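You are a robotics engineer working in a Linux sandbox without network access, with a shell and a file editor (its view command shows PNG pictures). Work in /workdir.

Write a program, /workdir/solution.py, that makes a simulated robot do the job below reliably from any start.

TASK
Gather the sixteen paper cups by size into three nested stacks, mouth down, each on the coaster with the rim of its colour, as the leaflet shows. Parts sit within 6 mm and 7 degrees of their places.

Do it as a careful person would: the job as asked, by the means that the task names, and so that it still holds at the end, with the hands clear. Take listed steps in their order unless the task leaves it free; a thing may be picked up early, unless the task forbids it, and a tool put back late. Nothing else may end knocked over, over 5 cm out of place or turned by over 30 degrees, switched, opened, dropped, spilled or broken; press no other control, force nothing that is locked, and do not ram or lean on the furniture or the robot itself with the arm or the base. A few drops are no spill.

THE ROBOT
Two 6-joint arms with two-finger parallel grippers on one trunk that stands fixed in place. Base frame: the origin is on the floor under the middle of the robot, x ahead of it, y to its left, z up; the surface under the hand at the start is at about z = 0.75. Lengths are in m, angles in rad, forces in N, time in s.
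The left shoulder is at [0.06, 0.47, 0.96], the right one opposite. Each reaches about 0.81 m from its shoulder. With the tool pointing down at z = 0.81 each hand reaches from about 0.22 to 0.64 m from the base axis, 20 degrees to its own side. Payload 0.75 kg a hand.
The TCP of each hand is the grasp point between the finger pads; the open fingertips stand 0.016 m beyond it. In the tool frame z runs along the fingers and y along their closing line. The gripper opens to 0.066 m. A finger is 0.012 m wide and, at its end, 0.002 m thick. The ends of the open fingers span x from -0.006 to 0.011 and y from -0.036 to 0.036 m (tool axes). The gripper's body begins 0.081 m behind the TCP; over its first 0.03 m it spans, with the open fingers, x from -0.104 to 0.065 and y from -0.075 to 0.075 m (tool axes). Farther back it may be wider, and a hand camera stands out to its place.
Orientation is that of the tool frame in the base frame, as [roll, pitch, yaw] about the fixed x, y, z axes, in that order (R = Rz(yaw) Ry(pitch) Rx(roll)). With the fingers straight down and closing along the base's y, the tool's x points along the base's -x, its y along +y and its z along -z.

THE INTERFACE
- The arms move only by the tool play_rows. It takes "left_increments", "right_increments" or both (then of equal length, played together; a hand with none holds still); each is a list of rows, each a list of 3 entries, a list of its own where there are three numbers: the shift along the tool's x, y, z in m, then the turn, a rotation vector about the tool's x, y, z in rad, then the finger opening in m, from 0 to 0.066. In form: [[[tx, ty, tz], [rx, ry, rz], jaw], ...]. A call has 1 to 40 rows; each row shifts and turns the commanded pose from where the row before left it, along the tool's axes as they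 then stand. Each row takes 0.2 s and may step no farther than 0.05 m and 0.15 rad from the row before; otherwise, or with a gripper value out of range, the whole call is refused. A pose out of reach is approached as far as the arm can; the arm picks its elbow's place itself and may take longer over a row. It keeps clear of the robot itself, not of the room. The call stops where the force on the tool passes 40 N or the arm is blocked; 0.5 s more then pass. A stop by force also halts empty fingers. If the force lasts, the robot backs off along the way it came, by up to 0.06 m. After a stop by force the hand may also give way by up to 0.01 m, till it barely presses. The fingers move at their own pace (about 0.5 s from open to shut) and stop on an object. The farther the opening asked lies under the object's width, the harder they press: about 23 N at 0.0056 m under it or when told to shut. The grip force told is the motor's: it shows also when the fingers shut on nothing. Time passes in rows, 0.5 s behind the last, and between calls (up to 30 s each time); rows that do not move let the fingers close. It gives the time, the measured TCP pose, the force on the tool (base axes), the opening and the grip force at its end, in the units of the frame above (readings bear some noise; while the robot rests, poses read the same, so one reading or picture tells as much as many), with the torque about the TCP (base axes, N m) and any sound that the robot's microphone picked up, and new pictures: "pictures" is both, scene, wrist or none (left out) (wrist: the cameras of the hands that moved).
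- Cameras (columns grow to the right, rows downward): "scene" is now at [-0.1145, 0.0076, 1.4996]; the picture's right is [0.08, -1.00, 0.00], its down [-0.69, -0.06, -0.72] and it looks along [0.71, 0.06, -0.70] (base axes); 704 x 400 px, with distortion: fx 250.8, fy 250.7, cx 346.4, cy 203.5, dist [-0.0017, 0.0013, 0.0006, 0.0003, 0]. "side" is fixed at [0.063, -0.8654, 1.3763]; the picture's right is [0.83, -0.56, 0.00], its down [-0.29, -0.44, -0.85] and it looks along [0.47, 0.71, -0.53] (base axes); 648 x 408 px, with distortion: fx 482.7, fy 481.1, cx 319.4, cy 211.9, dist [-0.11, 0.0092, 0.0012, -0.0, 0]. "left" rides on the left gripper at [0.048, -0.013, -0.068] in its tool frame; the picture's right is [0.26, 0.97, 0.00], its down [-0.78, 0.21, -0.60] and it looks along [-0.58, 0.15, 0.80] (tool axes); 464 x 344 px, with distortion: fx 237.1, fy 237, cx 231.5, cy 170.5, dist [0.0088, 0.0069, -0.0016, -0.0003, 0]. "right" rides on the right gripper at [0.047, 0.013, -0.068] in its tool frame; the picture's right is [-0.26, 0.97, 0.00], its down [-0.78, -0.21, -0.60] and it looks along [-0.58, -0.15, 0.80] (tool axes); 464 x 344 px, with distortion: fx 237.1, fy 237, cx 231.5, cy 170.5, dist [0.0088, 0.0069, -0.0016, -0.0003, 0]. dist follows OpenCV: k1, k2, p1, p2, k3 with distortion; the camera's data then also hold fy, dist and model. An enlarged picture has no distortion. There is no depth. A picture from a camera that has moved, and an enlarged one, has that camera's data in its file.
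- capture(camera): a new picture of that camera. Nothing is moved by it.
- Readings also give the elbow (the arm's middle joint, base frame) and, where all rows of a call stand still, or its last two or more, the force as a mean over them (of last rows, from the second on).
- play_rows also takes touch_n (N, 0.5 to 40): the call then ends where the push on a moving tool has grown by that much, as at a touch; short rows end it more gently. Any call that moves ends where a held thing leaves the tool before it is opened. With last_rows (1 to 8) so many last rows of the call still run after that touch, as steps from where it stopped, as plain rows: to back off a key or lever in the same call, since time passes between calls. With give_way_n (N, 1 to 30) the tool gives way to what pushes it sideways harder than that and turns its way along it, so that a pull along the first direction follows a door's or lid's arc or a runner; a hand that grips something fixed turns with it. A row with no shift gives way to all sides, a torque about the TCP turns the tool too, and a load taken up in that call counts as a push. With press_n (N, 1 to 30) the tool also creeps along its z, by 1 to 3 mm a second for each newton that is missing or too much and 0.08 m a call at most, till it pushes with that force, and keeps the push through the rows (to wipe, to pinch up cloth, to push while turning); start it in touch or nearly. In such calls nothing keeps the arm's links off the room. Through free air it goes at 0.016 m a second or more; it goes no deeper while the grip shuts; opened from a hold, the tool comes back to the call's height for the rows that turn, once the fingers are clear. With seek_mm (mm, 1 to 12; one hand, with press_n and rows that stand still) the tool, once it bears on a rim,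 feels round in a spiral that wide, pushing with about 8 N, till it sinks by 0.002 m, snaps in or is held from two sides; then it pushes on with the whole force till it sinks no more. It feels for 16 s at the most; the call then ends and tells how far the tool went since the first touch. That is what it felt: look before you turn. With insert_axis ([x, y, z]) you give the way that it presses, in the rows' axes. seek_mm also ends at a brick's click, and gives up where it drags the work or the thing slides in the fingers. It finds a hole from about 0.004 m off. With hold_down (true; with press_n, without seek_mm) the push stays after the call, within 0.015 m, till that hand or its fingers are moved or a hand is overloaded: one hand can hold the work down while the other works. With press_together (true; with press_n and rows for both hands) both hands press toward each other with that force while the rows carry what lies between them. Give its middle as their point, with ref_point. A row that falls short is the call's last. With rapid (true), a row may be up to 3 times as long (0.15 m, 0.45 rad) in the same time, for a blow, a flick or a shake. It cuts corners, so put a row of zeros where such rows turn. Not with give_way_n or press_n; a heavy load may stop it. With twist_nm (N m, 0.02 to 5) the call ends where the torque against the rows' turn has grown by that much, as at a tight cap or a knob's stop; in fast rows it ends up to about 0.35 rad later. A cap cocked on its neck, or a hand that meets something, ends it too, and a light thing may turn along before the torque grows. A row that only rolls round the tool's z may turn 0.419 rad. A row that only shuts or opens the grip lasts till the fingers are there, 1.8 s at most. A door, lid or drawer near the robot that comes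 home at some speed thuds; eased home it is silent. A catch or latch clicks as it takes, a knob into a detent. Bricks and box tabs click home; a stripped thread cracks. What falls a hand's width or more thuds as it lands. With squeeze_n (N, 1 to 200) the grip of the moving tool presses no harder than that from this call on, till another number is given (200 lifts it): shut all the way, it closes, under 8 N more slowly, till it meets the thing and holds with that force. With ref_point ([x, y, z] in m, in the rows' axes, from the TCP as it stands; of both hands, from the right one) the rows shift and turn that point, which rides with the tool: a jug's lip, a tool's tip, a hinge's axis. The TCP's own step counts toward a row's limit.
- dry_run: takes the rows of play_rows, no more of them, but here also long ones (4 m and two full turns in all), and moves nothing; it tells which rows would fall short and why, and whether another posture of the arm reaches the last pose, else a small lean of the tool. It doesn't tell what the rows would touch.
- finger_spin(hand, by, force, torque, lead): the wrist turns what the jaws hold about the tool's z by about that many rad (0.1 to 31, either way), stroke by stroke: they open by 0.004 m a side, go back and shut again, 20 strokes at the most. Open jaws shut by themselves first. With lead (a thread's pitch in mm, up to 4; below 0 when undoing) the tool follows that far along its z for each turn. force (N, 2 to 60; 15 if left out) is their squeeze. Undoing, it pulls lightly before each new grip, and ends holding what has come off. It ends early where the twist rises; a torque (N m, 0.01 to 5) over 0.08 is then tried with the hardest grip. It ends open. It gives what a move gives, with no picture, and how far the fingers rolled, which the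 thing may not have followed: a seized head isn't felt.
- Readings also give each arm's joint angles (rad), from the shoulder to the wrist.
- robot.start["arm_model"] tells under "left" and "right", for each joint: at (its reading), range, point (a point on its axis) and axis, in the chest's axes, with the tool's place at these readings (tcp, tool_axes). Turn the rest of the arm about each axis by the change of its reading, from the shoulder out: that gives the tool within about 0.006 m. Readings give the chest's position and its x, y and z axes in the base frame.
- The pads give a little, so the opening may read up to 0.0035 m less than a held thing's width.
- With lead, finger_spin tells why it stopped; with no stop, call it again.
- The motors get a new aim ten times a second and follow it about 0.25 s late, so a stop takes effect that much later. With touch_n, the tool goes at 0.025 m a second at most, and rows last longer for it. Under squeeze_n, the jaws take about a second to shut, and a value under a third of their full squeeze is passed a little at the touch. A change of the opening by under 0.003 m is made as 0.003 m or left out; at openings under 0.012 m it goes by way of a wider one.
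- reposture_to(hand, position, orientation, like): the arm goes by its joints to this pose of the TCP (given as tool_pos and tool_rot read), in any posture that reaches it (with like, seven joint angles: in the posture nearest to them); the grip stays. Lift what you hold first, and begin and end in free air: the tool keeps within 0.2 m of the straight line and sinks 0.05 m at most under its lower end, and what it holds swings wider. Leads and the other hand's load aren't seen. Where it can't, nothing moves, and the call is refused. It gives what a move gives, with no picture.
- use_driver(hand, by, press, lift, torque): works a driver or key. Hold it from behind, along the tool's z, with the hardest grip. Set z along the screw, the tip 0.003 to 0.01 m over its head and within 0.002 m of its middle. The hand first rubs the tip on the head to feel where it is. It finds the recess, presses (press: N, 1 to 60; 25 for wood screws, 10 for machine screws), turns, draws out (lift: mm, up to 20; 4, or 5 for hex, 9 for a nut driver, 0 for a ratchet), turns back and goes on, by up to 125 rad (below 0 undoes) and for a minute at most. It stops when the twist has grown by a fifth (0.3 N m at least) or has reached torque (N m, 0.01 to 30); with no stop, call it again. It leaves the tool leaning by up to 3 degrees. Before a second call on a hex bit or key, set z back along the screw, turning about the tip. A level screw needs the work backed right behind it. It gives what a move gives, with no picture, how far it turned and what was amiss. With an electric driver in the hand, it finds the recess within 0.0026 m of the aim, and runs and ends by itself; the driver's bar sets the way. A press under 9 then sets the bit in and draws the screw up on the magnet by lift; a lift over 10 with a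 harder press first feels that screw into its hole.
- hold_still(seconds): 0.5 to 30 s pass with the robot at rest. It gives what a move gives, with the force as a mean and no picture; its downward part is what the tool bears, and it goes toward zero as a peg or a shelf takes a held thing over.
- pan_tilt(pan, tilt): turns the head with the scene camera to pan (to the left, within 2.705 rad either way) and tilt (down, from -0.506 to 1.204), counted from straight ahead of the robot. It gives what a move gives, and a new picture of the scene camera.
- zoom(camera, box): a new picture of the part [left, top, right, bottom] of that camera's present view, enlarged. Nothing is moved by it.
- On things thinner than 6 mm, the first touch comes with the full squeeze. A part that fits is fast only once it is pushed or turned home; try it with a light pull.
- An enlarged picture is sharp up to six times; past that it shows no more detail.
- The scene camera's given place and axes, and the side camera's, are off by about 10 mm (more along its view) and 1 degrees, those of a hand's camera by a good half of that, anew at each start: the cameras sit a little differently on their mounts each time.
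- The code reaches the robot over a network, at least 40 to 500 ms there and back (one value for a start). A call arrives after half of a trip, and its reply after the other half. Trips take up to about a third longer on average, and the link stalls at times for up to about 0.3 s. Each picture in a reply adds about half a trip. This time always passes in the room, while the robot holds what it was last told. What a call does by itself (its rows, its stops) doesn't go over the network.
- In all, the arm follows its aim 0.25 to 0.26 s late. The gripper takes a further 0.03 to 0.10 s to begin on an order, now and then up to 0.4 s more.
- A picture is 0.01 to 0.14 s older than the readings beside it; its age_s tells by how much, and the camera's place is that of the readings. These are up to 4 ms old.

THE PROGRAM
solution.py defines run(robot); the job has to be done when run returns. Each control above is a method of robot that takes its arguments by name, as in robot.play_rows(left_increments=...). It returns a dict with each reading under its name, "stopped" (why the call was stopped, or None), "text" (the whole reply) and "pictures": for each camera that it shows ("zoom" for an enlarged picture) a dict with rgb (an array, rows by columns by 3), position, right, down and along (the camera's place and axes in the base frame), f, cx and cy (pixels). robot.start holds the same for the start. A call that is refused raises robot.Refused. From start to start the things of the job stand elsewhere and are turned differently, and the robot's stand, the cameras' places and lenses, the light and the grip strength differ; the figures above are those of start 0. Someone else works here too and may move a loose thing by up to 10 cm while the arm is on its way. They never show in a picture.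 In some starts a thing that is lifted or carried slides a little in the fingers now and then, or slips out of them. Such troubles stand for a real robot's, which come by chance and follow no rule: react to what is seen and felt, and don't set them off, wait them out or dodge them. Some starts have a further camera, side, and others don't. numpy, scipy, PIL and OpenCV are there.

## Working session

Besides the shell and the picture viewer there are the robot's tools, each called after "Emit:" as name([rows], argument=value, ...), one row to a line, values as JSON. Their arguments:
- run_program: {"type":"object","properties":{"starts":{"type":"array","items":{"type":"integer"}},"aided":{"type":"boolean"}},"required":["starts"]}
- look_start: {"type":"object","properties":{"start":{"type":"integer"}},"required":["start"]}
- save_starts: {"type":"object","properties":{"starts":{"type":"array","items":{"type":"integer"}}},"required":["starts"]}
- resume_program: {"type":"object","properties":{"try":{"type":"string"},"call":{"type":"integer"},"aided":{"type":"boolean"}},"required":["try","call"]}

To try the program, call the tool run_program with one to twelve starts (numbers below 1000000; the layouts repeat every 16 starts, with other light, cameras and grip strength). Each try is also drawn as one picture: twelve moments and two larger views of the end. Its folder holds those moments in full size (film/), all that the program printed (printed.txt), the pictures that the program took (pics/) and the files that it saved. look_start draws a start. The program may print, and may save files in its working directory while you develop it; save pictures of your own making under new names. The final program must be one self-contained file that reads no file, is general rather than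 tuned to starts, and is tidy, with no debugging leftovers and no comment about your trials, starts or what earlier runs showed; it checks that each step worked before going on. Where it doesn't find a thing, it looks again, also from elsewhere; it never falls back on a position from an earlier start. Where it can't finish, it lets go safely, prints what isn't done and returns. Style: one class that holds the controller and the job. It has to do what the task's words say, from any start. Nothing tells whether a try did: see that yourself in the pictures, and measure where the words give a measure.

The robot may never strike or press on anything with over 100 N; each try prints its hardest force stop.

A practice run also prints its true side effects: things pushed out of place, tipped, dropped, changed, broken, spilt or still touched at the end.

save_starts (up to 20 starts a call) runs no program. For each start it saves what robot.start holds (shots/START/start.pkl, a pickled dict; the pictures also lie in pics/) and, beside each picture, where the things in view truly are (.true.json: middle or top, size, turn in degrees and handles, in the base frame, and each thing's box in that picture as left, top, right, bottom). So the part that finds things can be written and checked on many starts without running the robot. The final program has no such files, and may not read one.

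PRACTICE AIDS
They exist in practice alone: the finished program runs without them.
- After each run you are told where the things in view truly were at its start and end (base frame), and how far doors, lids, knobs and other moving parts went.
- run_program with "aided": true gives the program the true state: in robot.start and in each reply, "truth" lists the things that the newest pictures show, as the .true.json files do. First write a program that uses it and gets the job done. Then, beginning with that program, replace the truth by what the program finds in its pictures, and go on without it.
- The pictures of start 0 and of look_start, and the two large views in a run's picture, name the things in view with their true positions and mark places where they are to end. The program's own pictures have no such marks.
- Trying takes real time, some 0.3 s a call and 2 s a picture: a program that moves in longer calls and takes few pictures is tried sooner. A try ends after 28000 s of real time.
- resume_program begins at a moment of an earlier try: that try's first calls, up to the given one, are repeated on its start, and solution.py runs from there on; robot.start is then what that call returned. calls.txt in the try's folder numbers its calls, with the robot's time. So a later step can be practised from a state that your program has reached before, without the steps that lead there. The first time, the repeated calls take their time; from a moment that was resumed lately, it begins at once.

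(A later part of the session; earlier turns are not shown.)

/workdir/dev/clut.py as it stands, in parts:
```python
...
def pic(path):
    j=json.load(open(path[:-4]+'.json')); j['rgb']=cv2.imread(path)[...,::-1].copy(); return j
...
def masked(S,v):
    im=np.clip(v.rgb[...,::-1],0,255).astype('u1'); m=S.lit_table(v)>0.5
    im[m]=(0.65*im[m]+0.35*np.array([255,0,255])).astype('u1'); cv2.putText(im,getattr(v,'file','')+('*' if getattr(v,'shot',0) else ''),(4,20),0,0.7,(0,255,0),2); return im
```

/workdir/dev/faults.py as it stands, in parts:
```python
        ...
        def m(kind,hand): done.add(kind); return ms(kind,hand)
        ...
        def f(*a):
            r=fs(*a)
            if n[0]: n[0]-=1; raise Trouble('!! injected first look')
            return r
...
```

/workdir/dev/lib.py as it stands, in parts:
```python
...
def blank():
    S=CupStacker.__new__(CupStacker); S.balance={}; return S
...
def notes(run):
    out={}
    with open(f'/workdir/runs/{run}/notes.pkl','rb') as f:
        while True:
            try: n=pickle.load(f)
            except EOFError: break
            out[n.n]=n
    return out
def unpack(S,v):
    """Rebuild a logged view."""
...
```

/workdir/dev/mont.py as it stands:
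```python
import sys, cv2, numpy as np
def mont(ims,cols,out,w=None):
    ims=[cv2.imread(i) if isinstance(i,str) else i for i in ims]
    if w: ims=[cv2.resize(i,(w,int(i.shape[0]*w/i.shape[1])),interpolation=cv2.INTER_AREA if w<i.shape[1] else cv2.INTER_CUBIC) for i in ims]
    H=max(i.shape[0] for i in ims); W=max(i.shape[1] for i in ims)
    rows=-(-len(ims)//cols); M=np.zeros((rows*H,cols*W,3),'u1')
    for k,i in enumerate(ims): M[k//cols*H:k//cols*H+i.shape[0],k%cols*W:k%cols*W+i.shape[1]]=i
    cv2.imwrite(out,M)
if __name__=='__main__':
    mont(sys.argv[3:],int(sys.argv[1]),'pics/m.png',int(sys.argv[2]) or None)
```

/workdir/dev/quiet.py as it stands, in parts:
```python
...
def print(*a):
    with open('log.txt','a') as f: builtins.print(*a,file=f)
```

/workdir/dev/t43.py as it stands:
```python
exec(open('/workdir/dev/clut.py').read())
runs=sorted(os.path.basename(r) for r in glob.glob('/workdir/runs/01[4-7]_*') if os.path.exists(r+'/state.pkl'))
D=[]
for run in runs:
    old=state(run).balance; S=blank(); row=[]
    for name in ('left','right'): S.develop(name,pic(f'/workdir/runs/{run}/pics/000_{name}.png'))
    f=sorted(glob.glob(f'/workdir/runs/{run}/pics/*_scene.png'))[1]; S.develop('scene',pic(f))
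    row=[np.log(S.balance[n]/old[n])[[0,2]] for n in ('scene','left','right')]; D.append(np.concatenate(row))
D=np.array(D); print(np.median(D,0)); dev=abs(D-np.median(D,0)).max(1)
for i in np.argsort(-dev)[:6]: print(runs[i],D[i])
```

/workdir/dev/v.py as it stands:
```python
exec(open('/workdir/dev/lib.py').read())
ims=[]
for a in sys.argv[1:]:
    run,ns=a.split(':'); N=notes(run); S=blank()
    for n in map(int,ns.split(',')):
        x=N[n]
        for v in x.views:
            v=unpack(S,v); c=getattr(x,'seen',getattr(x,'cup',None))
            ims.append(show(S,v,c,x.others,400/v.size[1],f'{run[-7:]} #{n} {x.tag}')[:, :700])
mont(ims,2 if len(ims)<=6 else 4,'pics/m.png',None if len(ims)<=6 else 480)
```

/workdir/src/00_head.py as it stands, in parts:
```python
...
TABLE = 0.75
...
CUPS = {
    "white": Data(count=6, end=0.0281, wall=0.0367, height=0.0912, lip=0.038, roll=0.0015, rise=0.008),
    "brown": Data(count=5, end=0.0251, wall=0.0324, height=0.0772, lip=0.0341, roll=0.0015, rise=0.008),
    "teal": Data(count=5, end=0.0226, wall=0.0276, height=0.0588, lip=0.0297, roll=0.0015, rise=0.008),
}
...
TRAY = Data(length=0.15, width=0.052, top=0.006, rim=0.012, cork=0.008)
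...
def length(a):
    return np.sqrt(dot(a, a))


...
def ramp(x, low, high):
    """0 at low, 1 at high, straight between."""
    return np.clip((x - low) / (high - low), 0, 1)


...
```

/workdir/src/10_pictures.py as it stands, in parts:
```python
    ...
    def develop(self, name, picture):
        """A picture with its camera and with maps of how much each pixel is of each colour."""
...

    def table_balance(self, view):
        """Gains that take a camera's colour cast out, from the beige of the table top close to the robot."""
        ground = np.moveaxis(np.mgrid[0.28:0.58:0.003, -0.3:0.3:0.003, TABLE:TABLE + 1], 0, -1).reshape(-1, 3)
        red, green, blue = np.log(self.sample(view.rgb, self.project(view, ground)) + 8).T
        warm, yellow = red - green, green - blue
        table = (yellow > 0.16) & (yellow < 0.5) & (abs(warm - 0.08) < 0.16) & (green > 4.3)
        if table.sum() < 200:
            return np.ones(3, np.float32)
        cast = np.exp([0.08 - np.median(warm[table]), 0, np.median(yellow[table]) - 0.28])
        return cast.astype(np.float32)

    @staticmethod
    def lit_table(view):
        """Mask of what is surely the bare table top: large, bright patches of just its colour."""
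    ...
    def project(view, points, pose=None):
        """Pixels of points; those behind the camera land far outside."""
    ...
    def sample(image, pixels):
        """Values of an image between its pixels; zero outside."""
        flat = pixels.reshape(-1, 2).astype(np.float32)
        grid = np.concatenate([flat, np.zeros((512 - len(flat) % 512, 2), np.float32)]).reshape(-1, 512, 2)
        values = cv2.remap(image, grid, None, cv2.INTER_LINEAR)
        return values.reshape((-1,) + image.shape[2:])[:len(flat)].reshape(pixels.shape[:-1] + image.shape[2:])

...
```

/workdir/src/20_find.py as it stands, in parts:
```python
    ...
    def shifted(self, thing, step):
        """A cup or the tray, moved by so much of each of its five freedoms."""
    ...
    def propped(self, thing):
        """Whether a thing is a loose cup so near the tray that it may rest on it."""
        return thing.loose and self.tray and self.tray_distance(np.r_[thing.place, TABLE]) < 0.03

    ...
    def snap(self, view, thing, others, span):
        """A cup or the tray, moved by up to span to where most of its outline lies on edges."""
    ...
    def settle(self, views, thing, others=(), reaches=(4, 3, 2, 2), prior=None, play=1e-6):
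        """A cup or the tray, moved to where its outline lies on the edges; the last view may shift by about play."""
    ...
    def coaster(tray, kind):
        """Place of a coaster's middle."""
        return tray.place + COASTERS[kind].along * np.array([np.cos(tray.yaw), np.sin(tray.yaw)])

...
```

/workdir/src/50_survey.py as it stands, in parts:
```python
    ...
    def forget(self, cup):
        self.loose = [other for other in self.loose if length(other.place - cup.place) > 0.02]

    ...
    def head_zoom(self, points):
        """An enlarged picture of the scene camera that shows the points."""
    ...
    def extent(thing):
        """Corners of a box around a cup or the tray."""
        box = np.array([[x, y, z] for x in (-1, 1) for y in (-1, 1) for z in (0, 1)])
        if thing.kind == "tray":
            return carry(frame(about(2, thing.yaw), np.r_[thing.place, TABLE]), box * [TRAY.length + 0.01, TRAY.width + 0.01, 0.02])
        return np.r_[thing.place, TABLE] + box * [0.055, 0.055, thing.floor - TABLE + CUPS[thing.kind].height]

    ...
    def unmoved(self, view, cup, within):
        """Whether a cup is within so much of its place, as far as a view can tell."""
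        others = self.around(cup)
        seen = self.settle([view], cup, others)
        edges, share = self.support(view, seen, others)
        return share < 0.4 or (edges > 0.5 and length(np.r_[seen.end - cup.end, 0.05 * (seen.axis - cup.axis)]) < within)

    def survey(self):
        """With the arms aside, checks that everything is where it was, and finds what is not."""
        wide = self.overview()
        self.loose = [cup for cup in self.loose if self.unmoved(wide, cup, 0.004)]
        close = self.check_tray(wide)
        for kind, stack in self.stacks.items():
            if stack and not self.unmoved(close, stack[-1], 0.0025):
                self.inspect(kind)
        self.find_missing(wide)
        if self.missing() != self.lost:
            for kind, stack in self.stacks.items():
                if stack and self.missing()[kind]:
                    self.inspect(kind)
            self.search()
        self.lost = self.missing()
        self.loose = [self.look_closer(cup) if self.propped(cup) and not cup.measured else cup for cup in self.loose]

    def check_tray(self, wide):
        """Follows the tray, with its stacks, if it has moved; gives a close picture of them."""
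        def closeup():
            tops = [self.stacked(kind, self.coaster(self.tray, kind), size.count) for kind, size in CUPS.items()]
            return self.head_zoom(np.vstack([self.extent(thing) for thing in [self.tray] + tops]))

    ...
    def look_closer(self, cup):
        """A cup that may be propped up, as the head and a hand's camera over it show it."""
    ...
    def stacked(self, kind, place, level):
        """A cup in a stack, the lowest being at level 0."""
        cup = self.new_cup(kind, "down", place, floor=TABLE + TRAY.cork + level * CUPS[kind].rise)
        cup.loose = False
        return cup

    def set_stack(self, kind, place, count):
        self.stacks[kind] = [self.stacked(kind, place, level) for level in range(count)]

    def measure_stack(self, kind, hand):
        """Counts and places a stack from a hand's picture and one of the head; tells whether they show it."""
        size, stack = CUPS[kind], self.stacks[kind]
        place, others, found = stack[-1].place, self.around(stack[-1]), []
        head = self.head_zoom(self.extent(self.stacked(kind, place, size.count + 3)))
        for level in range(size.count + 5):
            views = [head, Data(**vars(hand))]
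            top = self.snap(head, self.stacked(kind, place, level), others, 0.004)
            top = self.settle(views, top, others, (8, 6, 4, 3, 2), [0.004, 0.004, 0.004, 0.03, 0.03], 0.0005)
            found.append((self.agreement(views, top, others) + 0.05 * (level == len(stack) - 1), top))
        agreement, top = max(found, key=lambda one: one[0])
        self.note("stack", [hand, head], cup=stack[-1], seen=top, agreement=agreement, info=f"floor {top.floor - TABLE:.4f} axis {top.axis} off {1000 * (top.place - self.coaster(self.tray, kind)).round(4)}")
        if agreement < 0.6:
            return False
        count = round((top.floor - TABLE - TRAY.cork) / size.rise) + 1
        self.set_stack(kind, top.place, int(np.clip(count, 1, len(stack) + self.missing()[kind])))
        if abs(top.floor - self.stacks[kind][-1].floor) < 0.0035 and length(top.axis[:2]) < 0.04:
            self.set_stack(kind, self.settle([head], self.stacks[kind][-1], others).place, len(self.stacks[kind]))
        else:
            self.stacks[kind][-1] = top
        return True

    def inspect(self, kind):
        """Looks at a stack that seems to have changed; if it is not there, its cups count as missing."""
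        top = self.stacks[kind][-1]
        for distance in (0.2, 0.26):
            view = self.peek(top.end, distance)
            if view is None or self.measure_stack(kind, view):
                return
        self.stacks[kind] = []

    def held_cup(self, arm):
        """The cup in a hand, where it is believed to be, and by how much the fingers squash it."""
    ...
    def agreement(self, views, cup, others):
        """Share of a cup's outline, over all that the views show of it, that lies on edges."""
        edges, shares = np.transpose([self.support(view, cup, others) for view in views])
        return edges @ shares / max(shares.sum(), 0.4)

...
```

Emit:
save_starts(starts=[1020,1021,1022,1023,1024,1025,1026,1027,1028,1029,1030,1031,1032,1033,1034,1035,1036,1037,1038,1039])

```text
shots/1020: start.pkl, 
shots/1021: start.pkl, 
shots/1022: start.pkl, 
shots/1023: start.pkl, 
shots/1024: start.pkl, 
shots/1025: start.pkl, 
shots/1026: start.pkl, 
shots/1027: start.pkl, 
shots/1028: start.pkl, 
shots/1029: start.pkl, 
shots/1030: start.pkl, 
shots/1031: start.pkl, 
shots/1032: start.pkl, 
shots/1033: start.pkl, 
shots/1034: start.pkl, 
shots/1035: start.pkl, 
shots/1036: start.pkl, 
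shots/1037: start.pkl, 
shots/1038: start.pkl, 
shots/1039: start.pkl, 
```

Emit:
save_starts(starts=[1040,1041,1042,1043,1044,1045,1046,1047,1048,1049,1050,1051,1052,1053,1054,1055,1056,1057,1058,1059])

```text
shots/1040: start.pkl, 
shots/1041: start.pkl, 
shots/1042: start.pkl, 
shots/1043: start.pkl, 
shots/1044: start.pkl, 
shots/1045: start.pkl, 
shots/1046: start.pkl, 
shots/1047: start.pkl, 
shots/1048: start.pkl, 
shots/1049: start.pkl, 
shots/1050: start.pkl, 
shots/1051: start.pkl, 
shots/1052: start.pkl, 
shots/1053: start.pkl, 
shots/1054: start.pkl, 
shots/1055: start.pkl, 
shots/1056: start.pkl, 
shots/1057: start.pkl, 
shots/1058: start.pkl, 
shots/1059: start.pkl, 
```

Emit:
save_starts(starts=[1060,1061,1062,1063,1064,1065,1066,1067,1068,1069,1070,1071,1072,1073,1074,1075,1076,1077,1078,1079])

```text
shots/1060: start.pkl, 
shots/1061: start.pkl, 
shots/1062: start.pkl, 
shots/1063: start.pkl, 
shots/1064: start.pkl, 
shots/1065: start.pkl, 
shots/1066: start.pkl, 
shots/1067: start.pkl, 
shots/1068: start.pkl, 
shots/1069: start.pkl, 
shots/1070: start.pkl, 
shots/1071: start.pkl, 
shots/1072: start.pkl, 
shots/1073: start.pkl, 
shots/1074: start.pkl, 
shots/1075: start.pkl, 
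shots/1076: start.pkl, 
shots/1077: start.pkl, 
shots/1078: start.pkl, 
shots/1079: start.pkl, 
```

```bash
cd /workdir && cat > dev/t44.py <<'E'
exec(open('/workdir/dev/clut.py').read())
ground = np.moveaxis(np.mgrid[0.28:0.58:0.003, -0.3:0.3:0.003, TABLE:TABLE + 1], 0, -1).reshape(-1, 3)
R=[]
for d in sorted(glob.glob('/workdir/shots/*'))+sorted(glob.glob('/workdir/runs/01[5-7]*')):
    for name in ('scene','left','right'):
        S=blank(); S.balance[name]=np.ones(3,np.float32); v=S.develop(name,pic(f'{d}/pics/000_{name}.png'))
        r,g,b=np.log(S.sample(v.rgb,S.project(v,ground))+8).T; T=np.c_[r-g,g-b]
        t=(T[:,1]>0.16)&(T[:,1]<0.5)&(abs(T[:,0]-0.08)<0.16)&(g>4.3)
        med=np.median(T[t],0)
        H,ex,ey=np.histogram2d(*T[g>4.0].T,bins=(80,120),range=((-0.15,0.25),(0.0,0.6))); H=ndimage.gaussian_filter(H,3); i,j=np.unravel_index(H.argmax(),H.shape); mode=np.array([ex[i],ey[j]])+0.0025
        R.append((d[-14:],name,t.sum(),(g>4.0).sum(),med,mode,np.median(g[t])))
for name in ('scene','left','right'):
    Q=[r for r in R if r[1]==name]; M=np.array([r[4] for r in Q]); print(name,len(Q),'median range',M.min(0),M.max(0),'n min',min(r[2] for r in Q),'g',np.percentile([r[6] for r in Q],[0,5,50,100]))
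    for r in sorted(Q,key=lambda r:-abs(r[4]-r[5]).max())[:6]: print('   ',r)
E
python dev/t44.py
```

```text
scene 132 median range [0.0062 0.197 ] [0.1689 0.3464] n min 11195 g [4.825  4.9484 5.0805 5.2532]
    ('dir/shots/1047', 'scene', np.int64(12088), np.int64(19240), array([0.0304, 0.1983], dtype=float32), array([0.0275, 0.1875]), np.float32(5.0716896))
    ('dir/shots/1075', 'scene', np.int64(14290), np.int64(20000), array([0.0601, 0.2261], dtype=float32), array([0.0575, 0.2175]), np.float32(5.12745))
    ('dir/shots/1050', 'scene', np.int64(13763), np.int64(19610), array([0.071 , 0.2306], dtype=float32), array([0.0625, 0.2225]), np.float32(5.2242155))
    ('dir/shots/1040', 'scene', np.int64(13951), np.int64(19865), array([0.0291, 0.2458], dtype=float32), array([0.0225, 0.2375]), np.float32(5.1068234))
    ('ns/017_start47', 'scene', np.int64(12170), np.int64(19326), array([0.0136, 0.2108], dtype=float32), array([0.0125, 0.2025]), np.float32(4.9195347))
    ('ns/017_start45', 'scene', np.int64(14715), np.int64(20000), array([0.0109, 0.2158], dtype=float32), array([0.0075, 0.2075]), np.float32(5.2375774))
left 132 median range [-0.0679  0.1879] [0.1857 0.3501] n min 1742 g [4.6989 4.8699 5.0403 5.3618]
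    ('dir/shots/1035', 'left', np.int64(2550), np.int64(4703), array([0.1008, 0.2936], dtype=float32), array([0.1475, 0.3125]), np.float32(5.3617907))
    ('dir/shots/1074', 'left', np.int64(2107), np.int64(11805), array([-0.0679,  0.2016], dtype=float32), array([-0.0875,  0.1725]), np.float32(4.6989474))
    ('dir/shots/1030', 'left', np.int64(2974), np.int64(4123), array([0.0496, 0.2628], dtype=float32), array([0.0425, 0.2425]), np.float32(4.9235))
    ('dir/shots/1044', 'left', np.int64(3801), np.int64(5289), array([0.0933, 0.2426], dtype=float32), array([0.0925, 0.2275]), np.float32(5.001807))
    ('dir/shots/1057', 'left', np.int64(8205), np.int64(12752), array([0.0434, 0.2459], dtype=float32), array([0.0375, 0.2325]), np.float32(5.165867))
    ('ns/015_start26', 'left', np.int64(6672), np.int64(10237), array([0.1005, 0.3306], dtype=float32), array([0.1025, 0.3425]), np.float32(5.0592885))
right 132 median range [-0.0339  0.1807] [0.1533 0.3439] n min 2801 g [4.7469 4.8349 4.9965 5.359 ]
    ('ns/017_start40', 'right', np.int64(5676), np.int64(7023), array([0.0556, 0.2569], dtype=float32), array([0.0325, 0.2275]), np.float32(4.869297))
    ('dir/shots/1024', 'right', np.int64(5973), np.int64(8278), array([0.0877, 0.2567], dtype=float32), array([0.0775, 0.2375]), np.float32(5.054569))
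    ('dir/shots/1071', 'right', np.int64(7222), np.int64(8803), array([0.0675, 0.2547], dtype=float32), array([0.0575, 0.2375]), np.float32(4.984134))
    ('dir/shots/1057', 'right', np.int64(6077), np.int64(7396), array([0.0537, 0.2479], dtype=float32), array([0.0375, 0.2325]), np.float32(5.2157264))
    ('ns/015_start25', 'right', np.int64(3801), np.int64(5560), array([0.0968, 0.2366], dtype=float32), array([0.0875, 0.2225]), np.float32(4.9881454))
    ('ns/017_start47', 'right', np.int64(6464), np.int64(8594), array([0.0448, 0.1909], dtype=float32), array([0.0375, 0.1775]), np.float32(4.991498))
```

```bash
cd /workdir && cat > dev/t45.py <<'E'
exec(open('/workdir/dev/clut.py').read())
ims=[]
for d,name in (('shots/1035','left'),('shots/1074','left'),('runs/017_start40','right'),('runs/017_start43','left')):
    p=pic(f'{d}/pics/000_{name}.png'); S=blank(); v=S.develop(name,p); print(np.log(S.balance[name])); ims+=[p['rgb'][...,::-1],masked(S,v)]
mont(ims,4,'pics/m.png',360)
E
python dev/t45.py
```

```text
[-0.0208  0.      0.0136]
[ 0.1479  0.     -0.0784]
[ 0.0244  0.     -0.0231]
[-0.0888  0.      0.069 ]
```

View /workdir/pics/m.png

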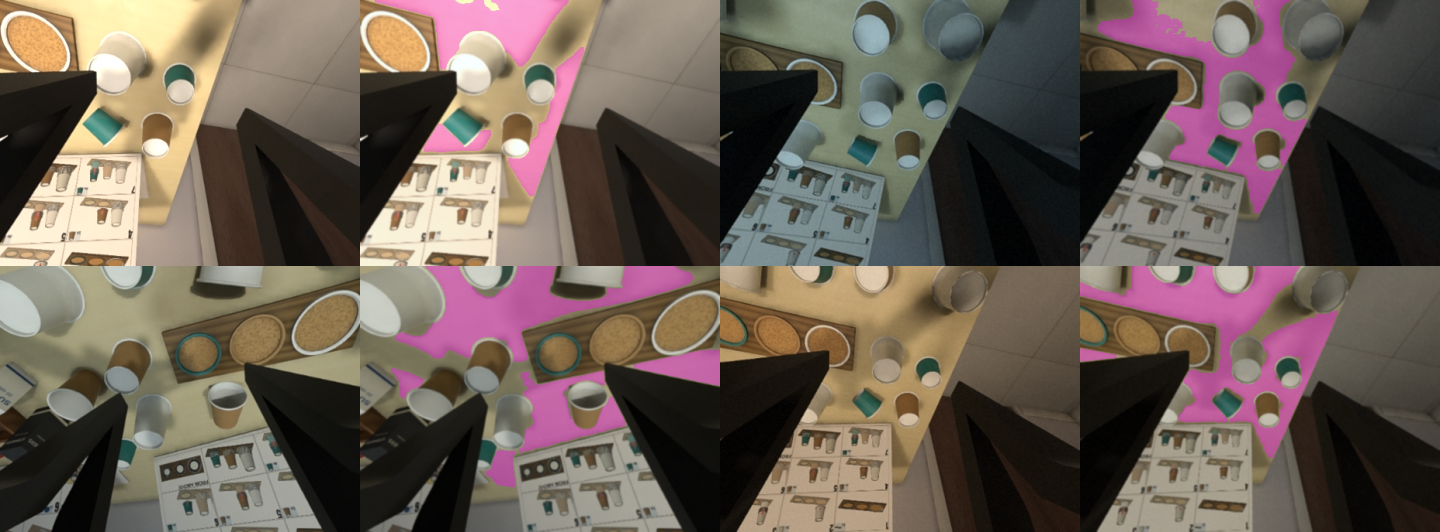

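```bash
cd /workdir && python - <<'E'
p='src/10_pictures.py'; s=open(p).read()
old=s[s.index('    def table_balance'):s.index('    @staticmethod\n    def lit_table')]
new='''    def table_balance(self, view):
        """Gains that take a camera's colour cast out, from the commonest colour on the table close to the robot."""
        ground = np.moveaxis(np.mgrid[0.28:0.58:0.004, -0.3:0.3:0.004, TABLE:TABLE + 1], 0, -1).reshape(-1, 3)
        red, green, blue = np.log(self.sample(view.rgb, self.project(view, ground)) + 8).T
        casts = np.c_[0.08 + green - red, 0 * green, green - blue - 0.28][green > 4]
        if len(casts) < 100:
            return np.ones(3, np.float32)
        alike = length(casts[::20, None] - casts) < 0.05
        likely = alike.sum(1) * np.exp(-(length(casts[::20]) / 0.3) ** 2)
        return np.exp(np.median(casts[alike[likely.argmax()]], 0), dtype=np.float32)

'''
s=s.replace(old,new); open(p,'w').write(s)
E
cat > dev/t44.py <<'E'
exec(open('/workdir/dev/clut.py').read())
ground = np.moveaxis(np.mgrid[0.28:0.58:0.003, -0.3:0.3:0.003, TABLE:TABLE + 1], 0, -1).reshape(-1, 3)
R=[]
for d in sorted(glob.glob('/workdir/shots/*'))+sorted(glob.glob('/workdir/runs/01[5-7]*')):
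    for name in ('scene','left','right'):
        p=pic(f'{d}/pics/000_{name}.png'); S=blank(); v=S.develop(name,p); gain=np.log(S.balance[name])[[0,2]]
        px=S.project(v,ground); r,g,b=np.log(S.sample(v.rgb,px)+8).T; T=np.c_[r-g,g-b]
        t=(T[:,1]>0.16)&(T[:,1]<0.5)&(abs(T[:,0]-0.08)<0.16)&(g>4.3)
        m=S.lit_table(v)>0.5; raw=p['rgb'].astype('f4'); grey=raw.mean(2)
        noise=np.median(abs(grey-cv2.GaussianBlur(grey,(0,0),1.5))[m])/np.median(grey[m])
        g1=np.hypot(*np.gradient(cv2.GaussianBlur(grey,(0,0),0.5))); g2=np.hypot(*np.gradient(cv2.GaussianBlur(grey,(0,0),2.5)))
        sharp=np.percentile(g1,99.5)/np.percentile(g2,99.5)
        R.append(Data(d=d.split('/')[-1],name=name,res=abs(np.median(T[t],0)-[0.08,0.28]).max(),cast=length(gain),bright=np.median(grey[m]),dark=-np.median(grey[m]),sat=(raw.max(2)[m]>253).mean(),noise=noise,blur=-sharp))
for name in ('scene','left','right'):
    Q=[r for r in R if r.name==name]; print(name)
    for key in ('res','cast','bright','dark','sat','noise','blur'):
        print('  ',key,f'med {np.median([getattr(r,key) for r in Q]):.3f}',' '.join(f'{r.d}:{getattr(r,key):.3f}' for r in sorted(Q,key=lambda r:-getattr(r,key))[:5]))
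E
python dev/t44.py; python dev/t43.py
```

```text
scene
   res med 0.003 016_start32:0.007 1042:0.007 1053:0.006 1012:0.006 015_start26:0.006
   cast med 0.041 1068:0.109 015_start18:0.105 1047:0.105 017_start47:0.103 1073:0.102
   bright med 161.833 017_start45:194.333 1050:192.667 017_start49:190.667 017_start50:190.333 1045:187.333
   dark med -161.833 016_start28:-125.667 017_start46:-126.000 1044:-130.667 1043:-132.667 017_start47:-134.000
   sat med 0.000 6:0.015 1011:0.010 1057:0.007 1025:0.000 1045:0.000
   noise med 0.007 12:0.013 016_start33:0.012 1046:0.012 016_start30:0.012 1005:0.012
   blur med -2.997 1:-2.491 5:-2.554 015_start22:-2.581 016_start28:-2.586 1077:-2.602
left
   res med 0.002 017_start43:0.011 1074:0.009 1011:0.008 1010:0.008 1030:0.008
   cast med 0.034 1074:0.198 017_start43:0.118 1010:0.118 1021:0.112 1:0.104
   bright med 150.667 1035:193.667 017_start41:193.333 1:191.667 015_start20:191.333 1024:187.667
   dark med -150.667 016_start35:-107.667 016_start31:-109.667 1001:-112.000 017_start48:-114.667 1074:-119.667
   sat med 0.000 1035:0.222 1024:0.060 017_start41:0.013 1006:0.000 1:0.000
   noise med 0.006 1065:0.011 1038:0.011 016_start38:0.011 1043:0.011 017_start42:0.010
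   blur med -2.677 1037:-1.923 1025:-1.987 1005:-1.995 1:-2.025 1029:-2.069
right
   res med 0.004 017_start40:0.016 1002:0.013 1024:0.013 015_start25:0.013 016_start39:0.012
   cast med 0.040 1028:0.149 1068:0.130 1007:0.114 017_start51:0.112 017_start47:0.111
   bright med 147.000 017_start50:214.667 1057:211.000 1000:202.333 1050:187.333 3:184.333
   dark med -147.000 1043:-109.667 015_start23:-118.333 1025:-121.000 016_start34:-124.000 015_start26:-124.333
   sat med 0.000 017_start50:0.293 1000:0.121 1057:0.085 0:0.000 1:0.000
   noise med 0.005 4:0.011 1059:0.011 1015:0.011 1014:0.011 1073:0.010
   blur med -2.723 1014:-1.977 1011:-2.033 1068:-2.106 1010:-2.131 1060:-2.135
[-0.0007  0.0048  0.0021 -0.0022 -0.      0.0022]
017_start43 [-0.0023  0.0071 -0.034   0.1615 -0.0005  0.0026]
014_start6 [-0.0007  0.0061  0.0048 -0.0188  0.0014 -0.0008]
016_start38 [ 0.0006  0.0017  0.0063 -0.0187  0.0009  0.0011]
015_start26 [-0.0057  0.0208  0.      0.0033 -0.0013  0.0071]
017_start44 [-0.0016  0.0056 -0.0009  0.0135 -0.0014  0.0071]
016_start29 [ 0.0002 -0.0006  0.0033 -0.0175  0.0005  0.0021]
```

```bash
cd /workdir && cat > dev/t46.py <<'E'
exec(open('/workdir/dev/lib.py').read())
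cases=[]
for run in sorted(glob.glob('/workdir/runs/01[67]_*')):
    run=run.split('/')[-1]
    for l in open(f'/workdir/runs/{run}/log.txt'):
        if ' stack d' in l and float(l.split('agreement=')[1].split()[0])<0.78: cases.append((run,int(l.split('#')[1].split()[0])))
print(len(cases)); ims=[]; last=None
for run,n in cases:
    if run!=last: N=notes(run); last=run
    x=N[n]; S=blank(); S.tray=x.tray; hand,head=[unpack(S,v) for v in x.views]; kind=x.cup.kind; size=CUPS[kind]
    others=[o for o in x.others if length(o.place-x.cup.place)>0.02]; lvl=round((x.cup.floor-TABLE-TRAY.cork)/0.008); found=[]
    for tilt in ((0,0),(0.06,0),(-0.06,0),(0,0.06),(0,-0.06)):
        views=[head,Data(**vars(hand))]
        top=S.shifted(S.stacked(kind,x.cup.place,lvl),np.r_[0,0,0.035*length(np.array(tilt,float)),tilt])
        top=S.snap(head,top,others,0.012)
        top=S.settle(views,top,others,(8,6,4,3,2),[0.004,0.004,0.004,0.04,0.04],0.0005)
        found.append((S.agreement(views,top,others),top))
    a,top=max(found,key=lambda f:f[0])
    print(run,n,kind,lvl,f'old {x.agreement:.2f} new',np.round([f[0] for f in found],2),f'floor {top.floor-TABLE:.4f}',top.axis[:2].round(3),1000*(top.place-S.coaster(S.tray,kind)).round(4))
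E
python dev/t46.py
```

```text
26
016_start29 23 white 1 old 0.68 new [0.81 0.81 0.81 0.81 0.49] floor 0.0211 [-0.004  0.   ] [2.6 1.6]
016_start33 139 teal 1 old 0.59 new [0.56 0.56 0.58 0.56 0.57] floor 0.0162 [-0.005 -0.001] [-7.8  3.2]
016_start33 140 teal 1 old 0.77 new [0.73 0.63 0.68 0.71 0.74] floor 0.0108 [-0.001  0.   ] [-2.9  1.6]
016_start39 28 white 2 old 0.77 new [0.72 0.72 0.72 0.72 0.72] floor 0.0231 [-0.007 -0.   ] [-0.8  0.3]
017_start41 13 white 0 old 0.65 new [0.79 0.79 0.79 0.8  0.55] floor 0.0141 [-0.007 -0.   ] [2.3 0.1]
017_start43 21 white 2 old 0.74 new [0.69 0.69 0.69 0.69 0.69] floor 0.0244 [-0.002 -0.   ] [-1.2 -0.6]
017_start44 7 white 0 old 0.59 new [0.88 0.88 0.88 0.88 0.88] floor 0.0102 [0.028 0.055] [2.3 3.9]
017_start44 8 white 0 old 0.55 new [0.65 0.75 0.66 0.63 0.75] floor 0.0106 [0.025 0.054] [1.6 3.8]
017_start44 9 white 0 old 0.53 new [0.67 0.67 0.67 0.67 0.67] floor 0.0113 [0.026 0.055] [1.1 3.8]
017_start44 68 brown 0 old 0.33 new [0.92 0.92 0.92 0.92 0.92] floor 0.0084 [ 0.002 -0.002] [-0.9  0.5]
017_start44 137 teal 1 old 0.68 new [0.92 0.92 0.91 0.28 0.92] floor 0.0114 [ 0.074 -0.041] [ 4.1 -2.9]
017_start45 34 white 2 old 0.75 new [0.7  0.58 0.7  0.71 0.7 ] floor 0.0274 [ 0.035 -0.057] [ 0.7 -3.1]
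017_start47 10 white 1 old 0.14 new [0.85 0.19 0.85 0.31 0.27] floor 0.0125 [ 0.042 -0.085] [ 1.  -1.7]
017_start47 11 white 1 old 0.20 new [0.48 0.41 0.72 0.44 0.56] floor 0.0157 [ 0.042 -0.084] [-1.9 -1.6]
017_start47 12 white 1 old 0.36 new [0.56 0.35 0.91 0.46 0.48] floor 0.0122 [ 0.04  -0.085] [ 1.1 -1.8]
017_start47 113 brown 3 old 0.55 new [0.5  0.5  0.49 0.48 0.5 ] floor 0.0337 [-0.002 -0.   ] [-1.9 -0. ]
017_start47 114 brown 3 old 0.54 new [0.49 0.49 0.48 0.49 0.49] floor 0.0336 [-0.003  0.   ] [-1.8 -0. ]
017_start48 20 white 1 old 0.76 new [0.75 0.74 0.76 0.76 0.59] floor 0.0202 [-0.001 -0.002] [ 4.2 -0.1]
017_start48 97 brown 2 old 0.54 new [0.49 0.49 0.48 0.5  0.49] floor 0.0254 [-0.002  0.   ] [-1.2  0.5]
017_start48 98 brown 2 old 0.59 new [0.54 0.55 0.54 0.54 0.55] floor 0.0262 [0.    0.001] [-1.8  0.7]
017_start50 12 white 0 old 0.77 new [0.36 0.78 0.27 0.78 0.78] floor 0.0106 [-0.042  0.065] [-3.   5.8]
017_start50 15 white 0 old 0.45 new [0.84 0.84 0.51 0.85 0.84] floor 0.0075 [-0.001  0.001] [ 0.8 -0.8]
017_start50 16 white 0 old 0.62 new [0.84 0.84 0.58 0.59 0.84] floor 0.0091 [0.004 0.002] [-0.3 -0.7]
017_start50 78 brown 1 old 0.52 new [0.91 0.91 0.91 0.91 0.72] floor 0.0110 [-0.02  -0.072] [-1.4 -3.1]
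017_start50 79 brown 1 old 0.57 new [0.92 0.56 0.92 0.92 0.92] floor 0.0122 [-0.018 -0.07 ] [-2.3 -2.8]
017_start50 80 brown 1 old 0.59 new [0.91 0.91 0.91 0.91 0.9 ] floor 0.0124 [-0.019 -0.071] [-2.6 -2.8]
```

```bash
cd /workdir && python - <<'E'
p='src/50_survey.py'; s=open(p).read()
s=s.replace('''        for level in range(size.count + 5):
            views = [head, Data(**vars(hand))]
            top = self.snap(head, self.stacked(kind, place, level), others, 0.004)
            top = self.settle(views, top, others, (8, 6, 4, 3, 2), [0.004, 0.004, 0.004, 0.03, 0.03], 0.0005)
            found.append((self.agreement(views, top, others) + 0.05 * (level == len(stack) - 1), top))
''','''        for level, span in product(range(size.count + 5), (0.004, 0.012)):
            views = [head, Data(**vars(hand))]
            top = self.snap(head, self.stacked(kind, place, level), others, span)
            top = self.settle(views, top, others, (8, 6, 4, 3, 2), [0.004, 0.004, 0.004, 0.04, 0.04], 0.0005)
            found.append((self.agreement(views, top, others) + 0.05 * (abs(top.floor - stack[-1].floor) < 0.003), top))
''')
s=s.replace('''            if view is None or self.measure_stack(kind, view):
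                return
        self.stacks[kind] = []
''','''            if view is None or self.measure_stack(kind, view):
                return
        if not self.unmoved(self.head_zoom(self.extent(top)), top, 0.004):
            self.stacks[kind] = []
''')
s=s.replace('''        self.loose = [self.look_closer(cup) if self.propped(cup) and not cup.measured else cup for cup in self.loose]
''','''        self.loose = [self.look_closer(cup) if self.propped(cup) and not cup.measured else cup for cup in self.loose]
        for cup in self.loose:
            if cup.axis[2] < -0.98 and length(cup.place - self.coaster(self.tray, cup.kind)) < 0.01:
                self.forget(cup)
                self.set_stack(cup.kind, cup.place, max(len(self.stacks[cup.kind]), 1))
                self.inspect(cup.kind)
''')
open(p,'w').write(s)
E
cat > dev/t47.py <<'E'
exec(open('/workdir/dev/lib.py').read())
tot=0; t0=time.time()
for run in sys.argv[1:]:
    N=notes(run)
    for n,x in N.items():
        if x.tag!='stack': continue
        S=blank(); S.tray=x.tray; hand,head=[unpack(S,v) for v in x.views]; kind=x.cup.kind
        S.loose=[o for o in x.others if o.loose]; S.stacks={k:[o for o in x.others if not o.loose and o.kind==k] for k in CUPS}; S.arms=[]
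        S.head_zoom=lambda p:head; got={}
        S.note=lambda tag,views,**k: got.update(k)
        S.measure_stack(kind,hand); tot+=1
        d=got['seen'].end-x.seen.end
        if length(d)>0.002 or got['agreement']<x.agreement-0.06: print(run,n,kind,f"old {x.agreement:.2f} floor {x.seen.floor-TABLE:.4f} (expected {x.cup.floor-TABLE:.4f}) new {got['agreement']:.2f}",got['info'])
print(tot,time.time()-t0)
E
(python dev/t47.py 015_start{16,17,18,19,20,21} 017_start{44,47,50} > /tmp/a.txt 2>&1 & python dev/t47.py 015_start{22,23,24,25,26,27} 016_start{29,33} 017_start41 > /tmp/b.txt 2>&1; wait); cat /tmp/a.txt /tmp/b.txt
```

```text
Traceback (most recent call last):
  File "/workdir/dev/t47.py", line 8, in <module>
    S.loose=[o for o in x.others if o.loose]; S.stacks={k:[o for o in x.others if not o.loose and o.kind==k] for k in CUPS}; S.arms=[]
                                    ^^^^^^^
AttributeError: 'types.SimpleNamespace' object has no attribute 'loose'
Traceback (most recent call last):
  File "/workdir/dev/t47.py", line 8, in <module>
    S.loose=[o for o in x.others if o.loose]; S.stacks={k:[o for o in x.others if not o.loose and o.kind==k] for k in CUPS}; S.arms=[]
                                    ^^^^^^^
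AttributeError: 'types.SimpleNamespace' object has no attribute 'loose'
```

```bash
cd /workdir && sed -i 's/^        S=blank(); S.tray=x.tray; hand,head/        for o in x.others: o.loose=o.floor<TABLE+0.005\n        x.tray.loose=False\n&/' dev/t47.py && (python dev/t47.py 015_start{16,17,18,19,20,21} 017_start{44,47,50} > /tmp/a.txt 2>&1 & python dev/t47.py 015_start{22,23,24,25,26,27} 016_start{29,33} 017_start41 > /tmp/b.txt 2>&1; wait); cat /tmp/a.txt /tmp/b.txt
```

```text
017_start44 8 white old 0.55 floor 0.0363 (expected 0.0080) new 0.80 floor 0.0109 axis [ 0.0242  0.0543 -0.9982] off [1.3 3.8]
017_start44 9 white old 0.53 floor 0.0580 (expected 0.0080) new 0.72 floor 0.0078 axis [ 0.0206  0.054  -0.9983] off [3.8 4.1]
017_start44 68 brown old 0.33 floor 0.0153 (expected 0.0120) new 0.92 floor 0.0084 axis [ 0.0017 -0.0016 -1.    ] off [-0.9  0.5]
017_start44 137 teal old 0.68 floor 0.0099 (expected 0.0129) new 0.97 floor 0.0114 axis [ 0.0742 -0.0416 -0.9964] off [ 4.1 -2.9]
017_start47 10 white old 0.14 floor 0.0801 (expected 0.0127) new 0.90 floor 0.0125 axis [ 0.0405 -0.0828 -0.9957] off [ 0.9 -1.7]
017_start47 11 white old 0.20 floor 0.0077 (expected 0.0127) new 0.58 floor 0.0107 axis [ 0.0234 -0.0491 -0.9985] off [ 1.6 -1.6]
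017_start47 12 white old 0.36 floor 0.0080 (expected 0.0127) new 0.83 floor 0.0109 axis [ 0.0377 -0.0778 -0.9963] off [ 2.1 -1.7]
017_start50 15 white old 0.45 floor 0.0056 (expected 0.0108) new 0.84 floor 0.0074 axis [ 0.0001  0.0014 -1.    ] off [ 0.9 -0.8]
017_start50 16 white old 0.62 floor 0.0043 (expected 0.0108) new 0.89 floor 0.0094 axis [ 0.0035  0.0024 -1.    ] off [-0.6 -0.7]
Traceback (most recent call last):
  File "/workdir/dev/t47.py", line 13, in <module>
    S.measure_stack(kind,hand); tot+=1
    ~~~~~~~~~~~~~~~^^^^^^^^^^^
  File "<string>", line 1347, in measure_stack
IndexError: list index out of range
016_start29 23 white old 0.68 floor 0.0264 (expected 0.0160) new 0.81 floor 0.0211 axis [-0.0037 -0.0002 -1.    ] off [2.6 1.6]
016_start33 139 teal old 0.59 floor 0.0133 (expected 0.0160) new 0.62 floor 0.0168 axis [-0.0032  0.     -1.    ] off [-8.1  3.4]
016_start33 140 teal old 0.77 floor 0.0104 (expected 0.0160) new 0.75 floor 0.0170 axis [-0.0029 -0.0003 -1.    ] off [-8.3  3.5]
017_start41 13 white old 0.65 floor 0.0205 (expected 0.0080) new 0.79 floor 0.0141 axis [-0.006  -0.0004 -1.    ] off [2.4 0.1]
146 67.09295558929443
```

```bash
cd /workdir && grep -B7 -A6 "#139 " runs/016_start33/log.txt | cut -c1-150; grep -B3 -A3 "#23 " runs/016_start29/log.txt | cut -c1-150; python dev/v.py 016_start33:139,140 016_start29:23 017_start41:13 017_start48:20 016_start39:28
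```

```text
   #134 t=1414 sight d=[0.1 0.8 0.5] dyaw=0.0 fits=[0.86, 1.0, 0.86, 0.73, 0.63]
   #135 t=1423 held sq=0.95 d=[ 0.4 -0.3  0.4] turn=[-0.1  0.2 -0. ] slid=0.7 agreement=0.89 info=[0.  0.1 1.2]
   #136 t=1428 held sq=0.95 d=[-0.   0.   0.1] turn=[-0.2  0.2  0. ] slid=0.3 agreement=0.94 info=[ 0.6 -0.1  1.1]
   #137 t=1434 held sq=0.95 d=[ 0. -0. -0.] turn=[-0.1  0.   0. ] slid=0.1 agreement=0.93 info=[-0.2 -0.1  0.6]
   #138 t=1444 held sq=0.95 d=[ 0.1 -0.  -0.1] turn=[ 0.  0. -0.] slid=0.1 agreement=0.93 info=[0.3 0.6 1.2]
!! DROP teal at [ 0.484 -0.211  0.857] axis [-0. -0. -1.] t=1451 width 0.0
the right arm was stopped: injected slip
   #139 t=1468 stack d=[-5.   2.4 -2.7] dyaw=0.0 agreement=0.59 info=floor 0.0133 axis [-0.0051  0.0007 -1.    ] off [-5.3  2.5]
  > inspect teal
   #140 t=1478 stack d=[-2.5  1.5 -5.6] dyaw=0.0 agreement=0.77 info=floor 0.0104 axis [-0.0029  0.0004 -1.    ] off [-2.7  1.5]
   #141 t=1478 find info=missing [1, 0, 1] found teal up [ 0.5606 -0.3565] 0 s=0.85 white side [0.418  0.0214] 152 s=0.65
teal down [ 0.69 -0.44] right lean -30/14 cost 0.61 -> seat
   #142 t=1488 sight d=[-0.9 -0.9  0.4] dyaw=0.0 fits=[0.93, 1.0, 0.93, 0.99, 0.66]
   #143 t=1497 sight d=[-0.1  0.7  0.1] dyaw=0.0 fits=[0.93, 1.0, 0.93, 0.4, 0.6]
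!! DROP white at [0.482 0.097 0.955] axis [-0.01  0.01 -1.  ] t=395 width 0.0
the left arm was stopped: injected slip
  > inspect white
   #23 t=420 stack d=[-2.4 -0.1 10.4] dyaw=0.0 agreement=0.68 info=floor 0.0264 axis [ 0.0013  0.0012 -1.    ] off [-2.   0.9]
   #24 t=420 find info=missing [0, 0, 1] found teal side [0.6242 0.2035] 87 s=0.89
white down [ 0.62 -0.2 ] right lean -45/14 cost 0.87 -> seat
   #25 t=431 sight d=[ 0.4 -1.8  0.3] dyaw=0.0 fits=[0.83, 0.68, 0.83, 0.87, 0.36]
```

View /workdir/pics/m.png

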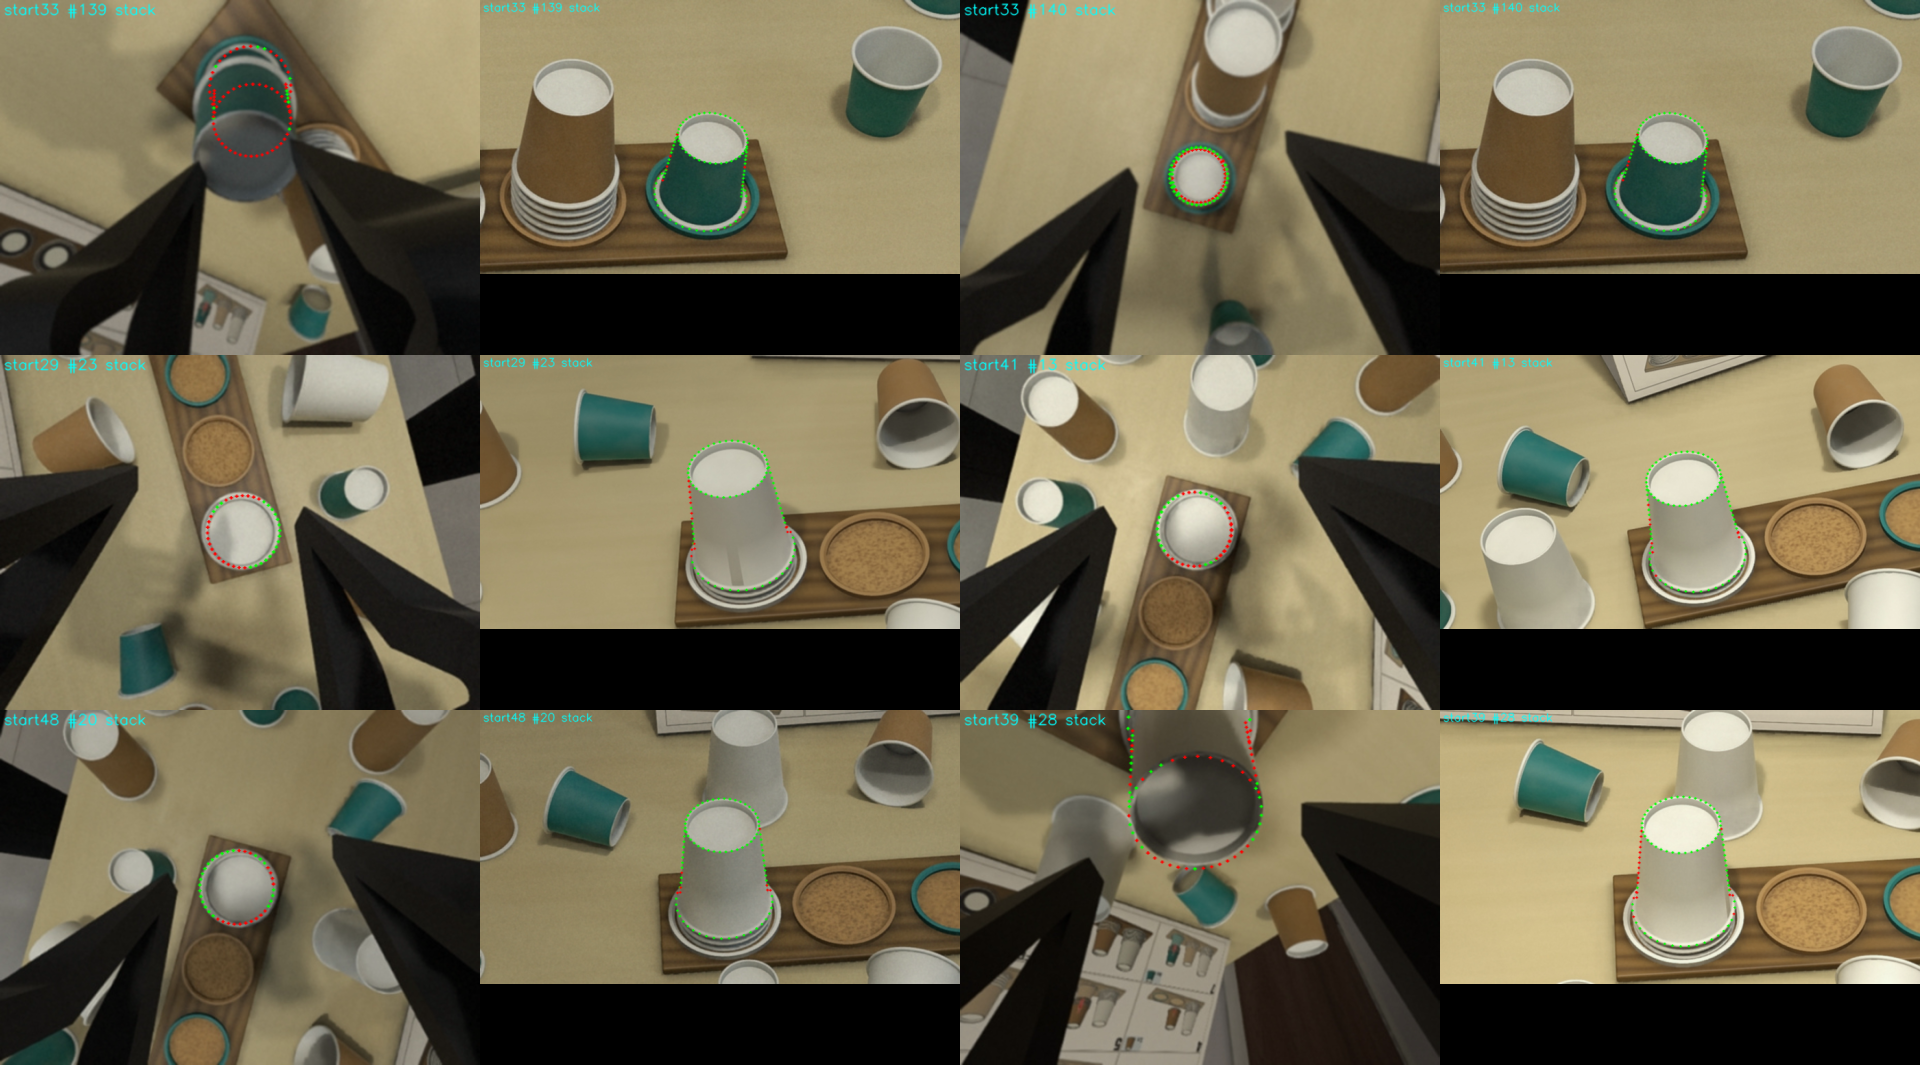

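```bash
cd /workdir && python - <<'E'
p='src/50_survey.py'; s=open(p).read()
s=s.replace('''            found.append((self.agreement(views, top, others) + 0.05 * (abs(top.floor - stack[-1].floor) < 0.003), top))
        agreement, top = max(found, key=lambda one: one[0])
''','''            surprise = 0.15 * ramp(length(top.place - place), 0.001, 0.008) + 0.03 * (abs(top.floor - stack[-1].floor) > 0.003)
            found.append((self.agreement(views, top, others), surprise, top))
        agreement, _, top = max(found, key=lambda one: one[0] - one[1])
''')
s=s.replace("        if agreement < 0.6:\n            return False\n        count","        if agreement < 0.55:\n            return False\n        count")
open(p,'w').write(s)
E
sed -i "s/^        S.head_zoom=lambda/        if not S.stacks[kind]: continue\n&/; s/x.agreement-0.06/x.agreement-0.11/" dev/t47.py
(python dev/t47.py 015_start{16,17,18,19,20,21} 017_start{44,47,50,48} > /tmp/a.txt 2>&1 & python dev/t47.py 015_start{22,23,24,25,26,27} 016_start{29,33,39} 017_start{41,45} > /tmp/b.txt 2>&1; wait); cat /tmp/a.txt /tmp/b.txt | cut -c1-170
```

```text
017_start44 8 white old 0.55 floor 0.0363 (expected 0.0080) new 0.75 floor 0.0109 axis [ 0.0242  0.0543 -0.9982] off [1.3 3.8]
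017_start44 9 white old 0.53 floor 0.0580 (expected 0.0080) new 0.67 floor 0.0078 axis [ 0.0206  0.054  -0.9983] off [3.8 4.1]
017_start44 68 brown old 0.33 floor 0.0153 (expected 0.0120) new 0.92 floor 0.0084 axis [ 0.0017 -0.0016 -1.    ] off [-0.9  0.5]
017_start44 137 teal old 0.68 floor 0.0099 (expected 0.0129) new 0.92 floor 0.0114 axis [ 0.0742 -0.0416 -0.9964] off [ 4.1 -2.9]
017_start47 10 white old 0.14 floor 0.0801 (expected 0.0127) new 0.85 floor 0.0125 axis [ 0.0405 -0.0828 -0.9957] off [ 0.9 -1.7]
017_start47 11 white old 0.20 floor 0.0077 (expected 0.0127) new 0.53 floor 0.0107 axis [ 0.0234 -0.0491 -0.9985] off [ 1.6 -1.6]
017_start47 12 white old 0.36 floor 0.0080 (expected 0.0127) new 0.78 floor 0.0109 axis [ 0.0377 -0.0778 -0.9963] off [ 2.1 -1.7]
017_start47 113 brown old 0.55 floor 0.0342 (expected 0.0320) new 0.49 floor 0.0323 axis [-0.0034  0.0002 -1.    ] off [-0.7 -0.3]
017_start47 114 brown old 0.54 floor 0.0339 (expected 0.0320) new 0.49 floor 0.0320 axis [-0.0039  0.     -1.    ] off [-0.4 -0.4]
017_start50 15 white old 0.45 floor 0.0056 (expected 0.0108) new 0.84 floor 0.0074 axis [ 0.0001  0.0014 -1.    ] off [ 0.9 -0.8]
017_start50 16 white old 0.62 floor 0.0043 (expected 0.0108) new 0.84 floor 0.0094 axis [ 0.0035  0.0024 -1.    ] off [-0.6 -0.7]
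017_start50 78 brown old 0.52 floor 0.0122 (expected 0.0128) new 0.91 floor 0.0108 axis [-0.0198 -0.0722 -0.9972] off [-1.2 -3.1]
017_start50 79 brown old 0.57 floor 0.0134 (expected 0.0128) new 0.92 floor 0.0123 axis [-0.0183 -0.0702 -0.9974] off [-2.5 -2.7]
017_start50 80 brown old 0.59 floor 0.0137 (expected 0.0128) new 0.91 floor 0.0129 axis [-0.0185 -0.0712 -0.9973] off [-3.  -2.7]
186 89.30032658576965
016_start29 23 white old 0.68 floor 0.0264 (expected 0.0160) new 0.81 floor 0.0211 axis [-0.0037 -0.0002 -1.    ] off [2.6 1.6]
016_start33 139 teal old 0.59 floor 0.0133 (expected 0.0160) new 0.53 floor 0.0099 axis [-0.009   0.0017 -1.    ] off [-2.5  1.4]
017_start41 13 white old 0.65 floor 0.0205 (expected 0.0080) new 0.79 floor 0.0141 axis [-0.006  -0.0004 -1.    ] off [2.4 0.1]
173 84.01805377006531
```

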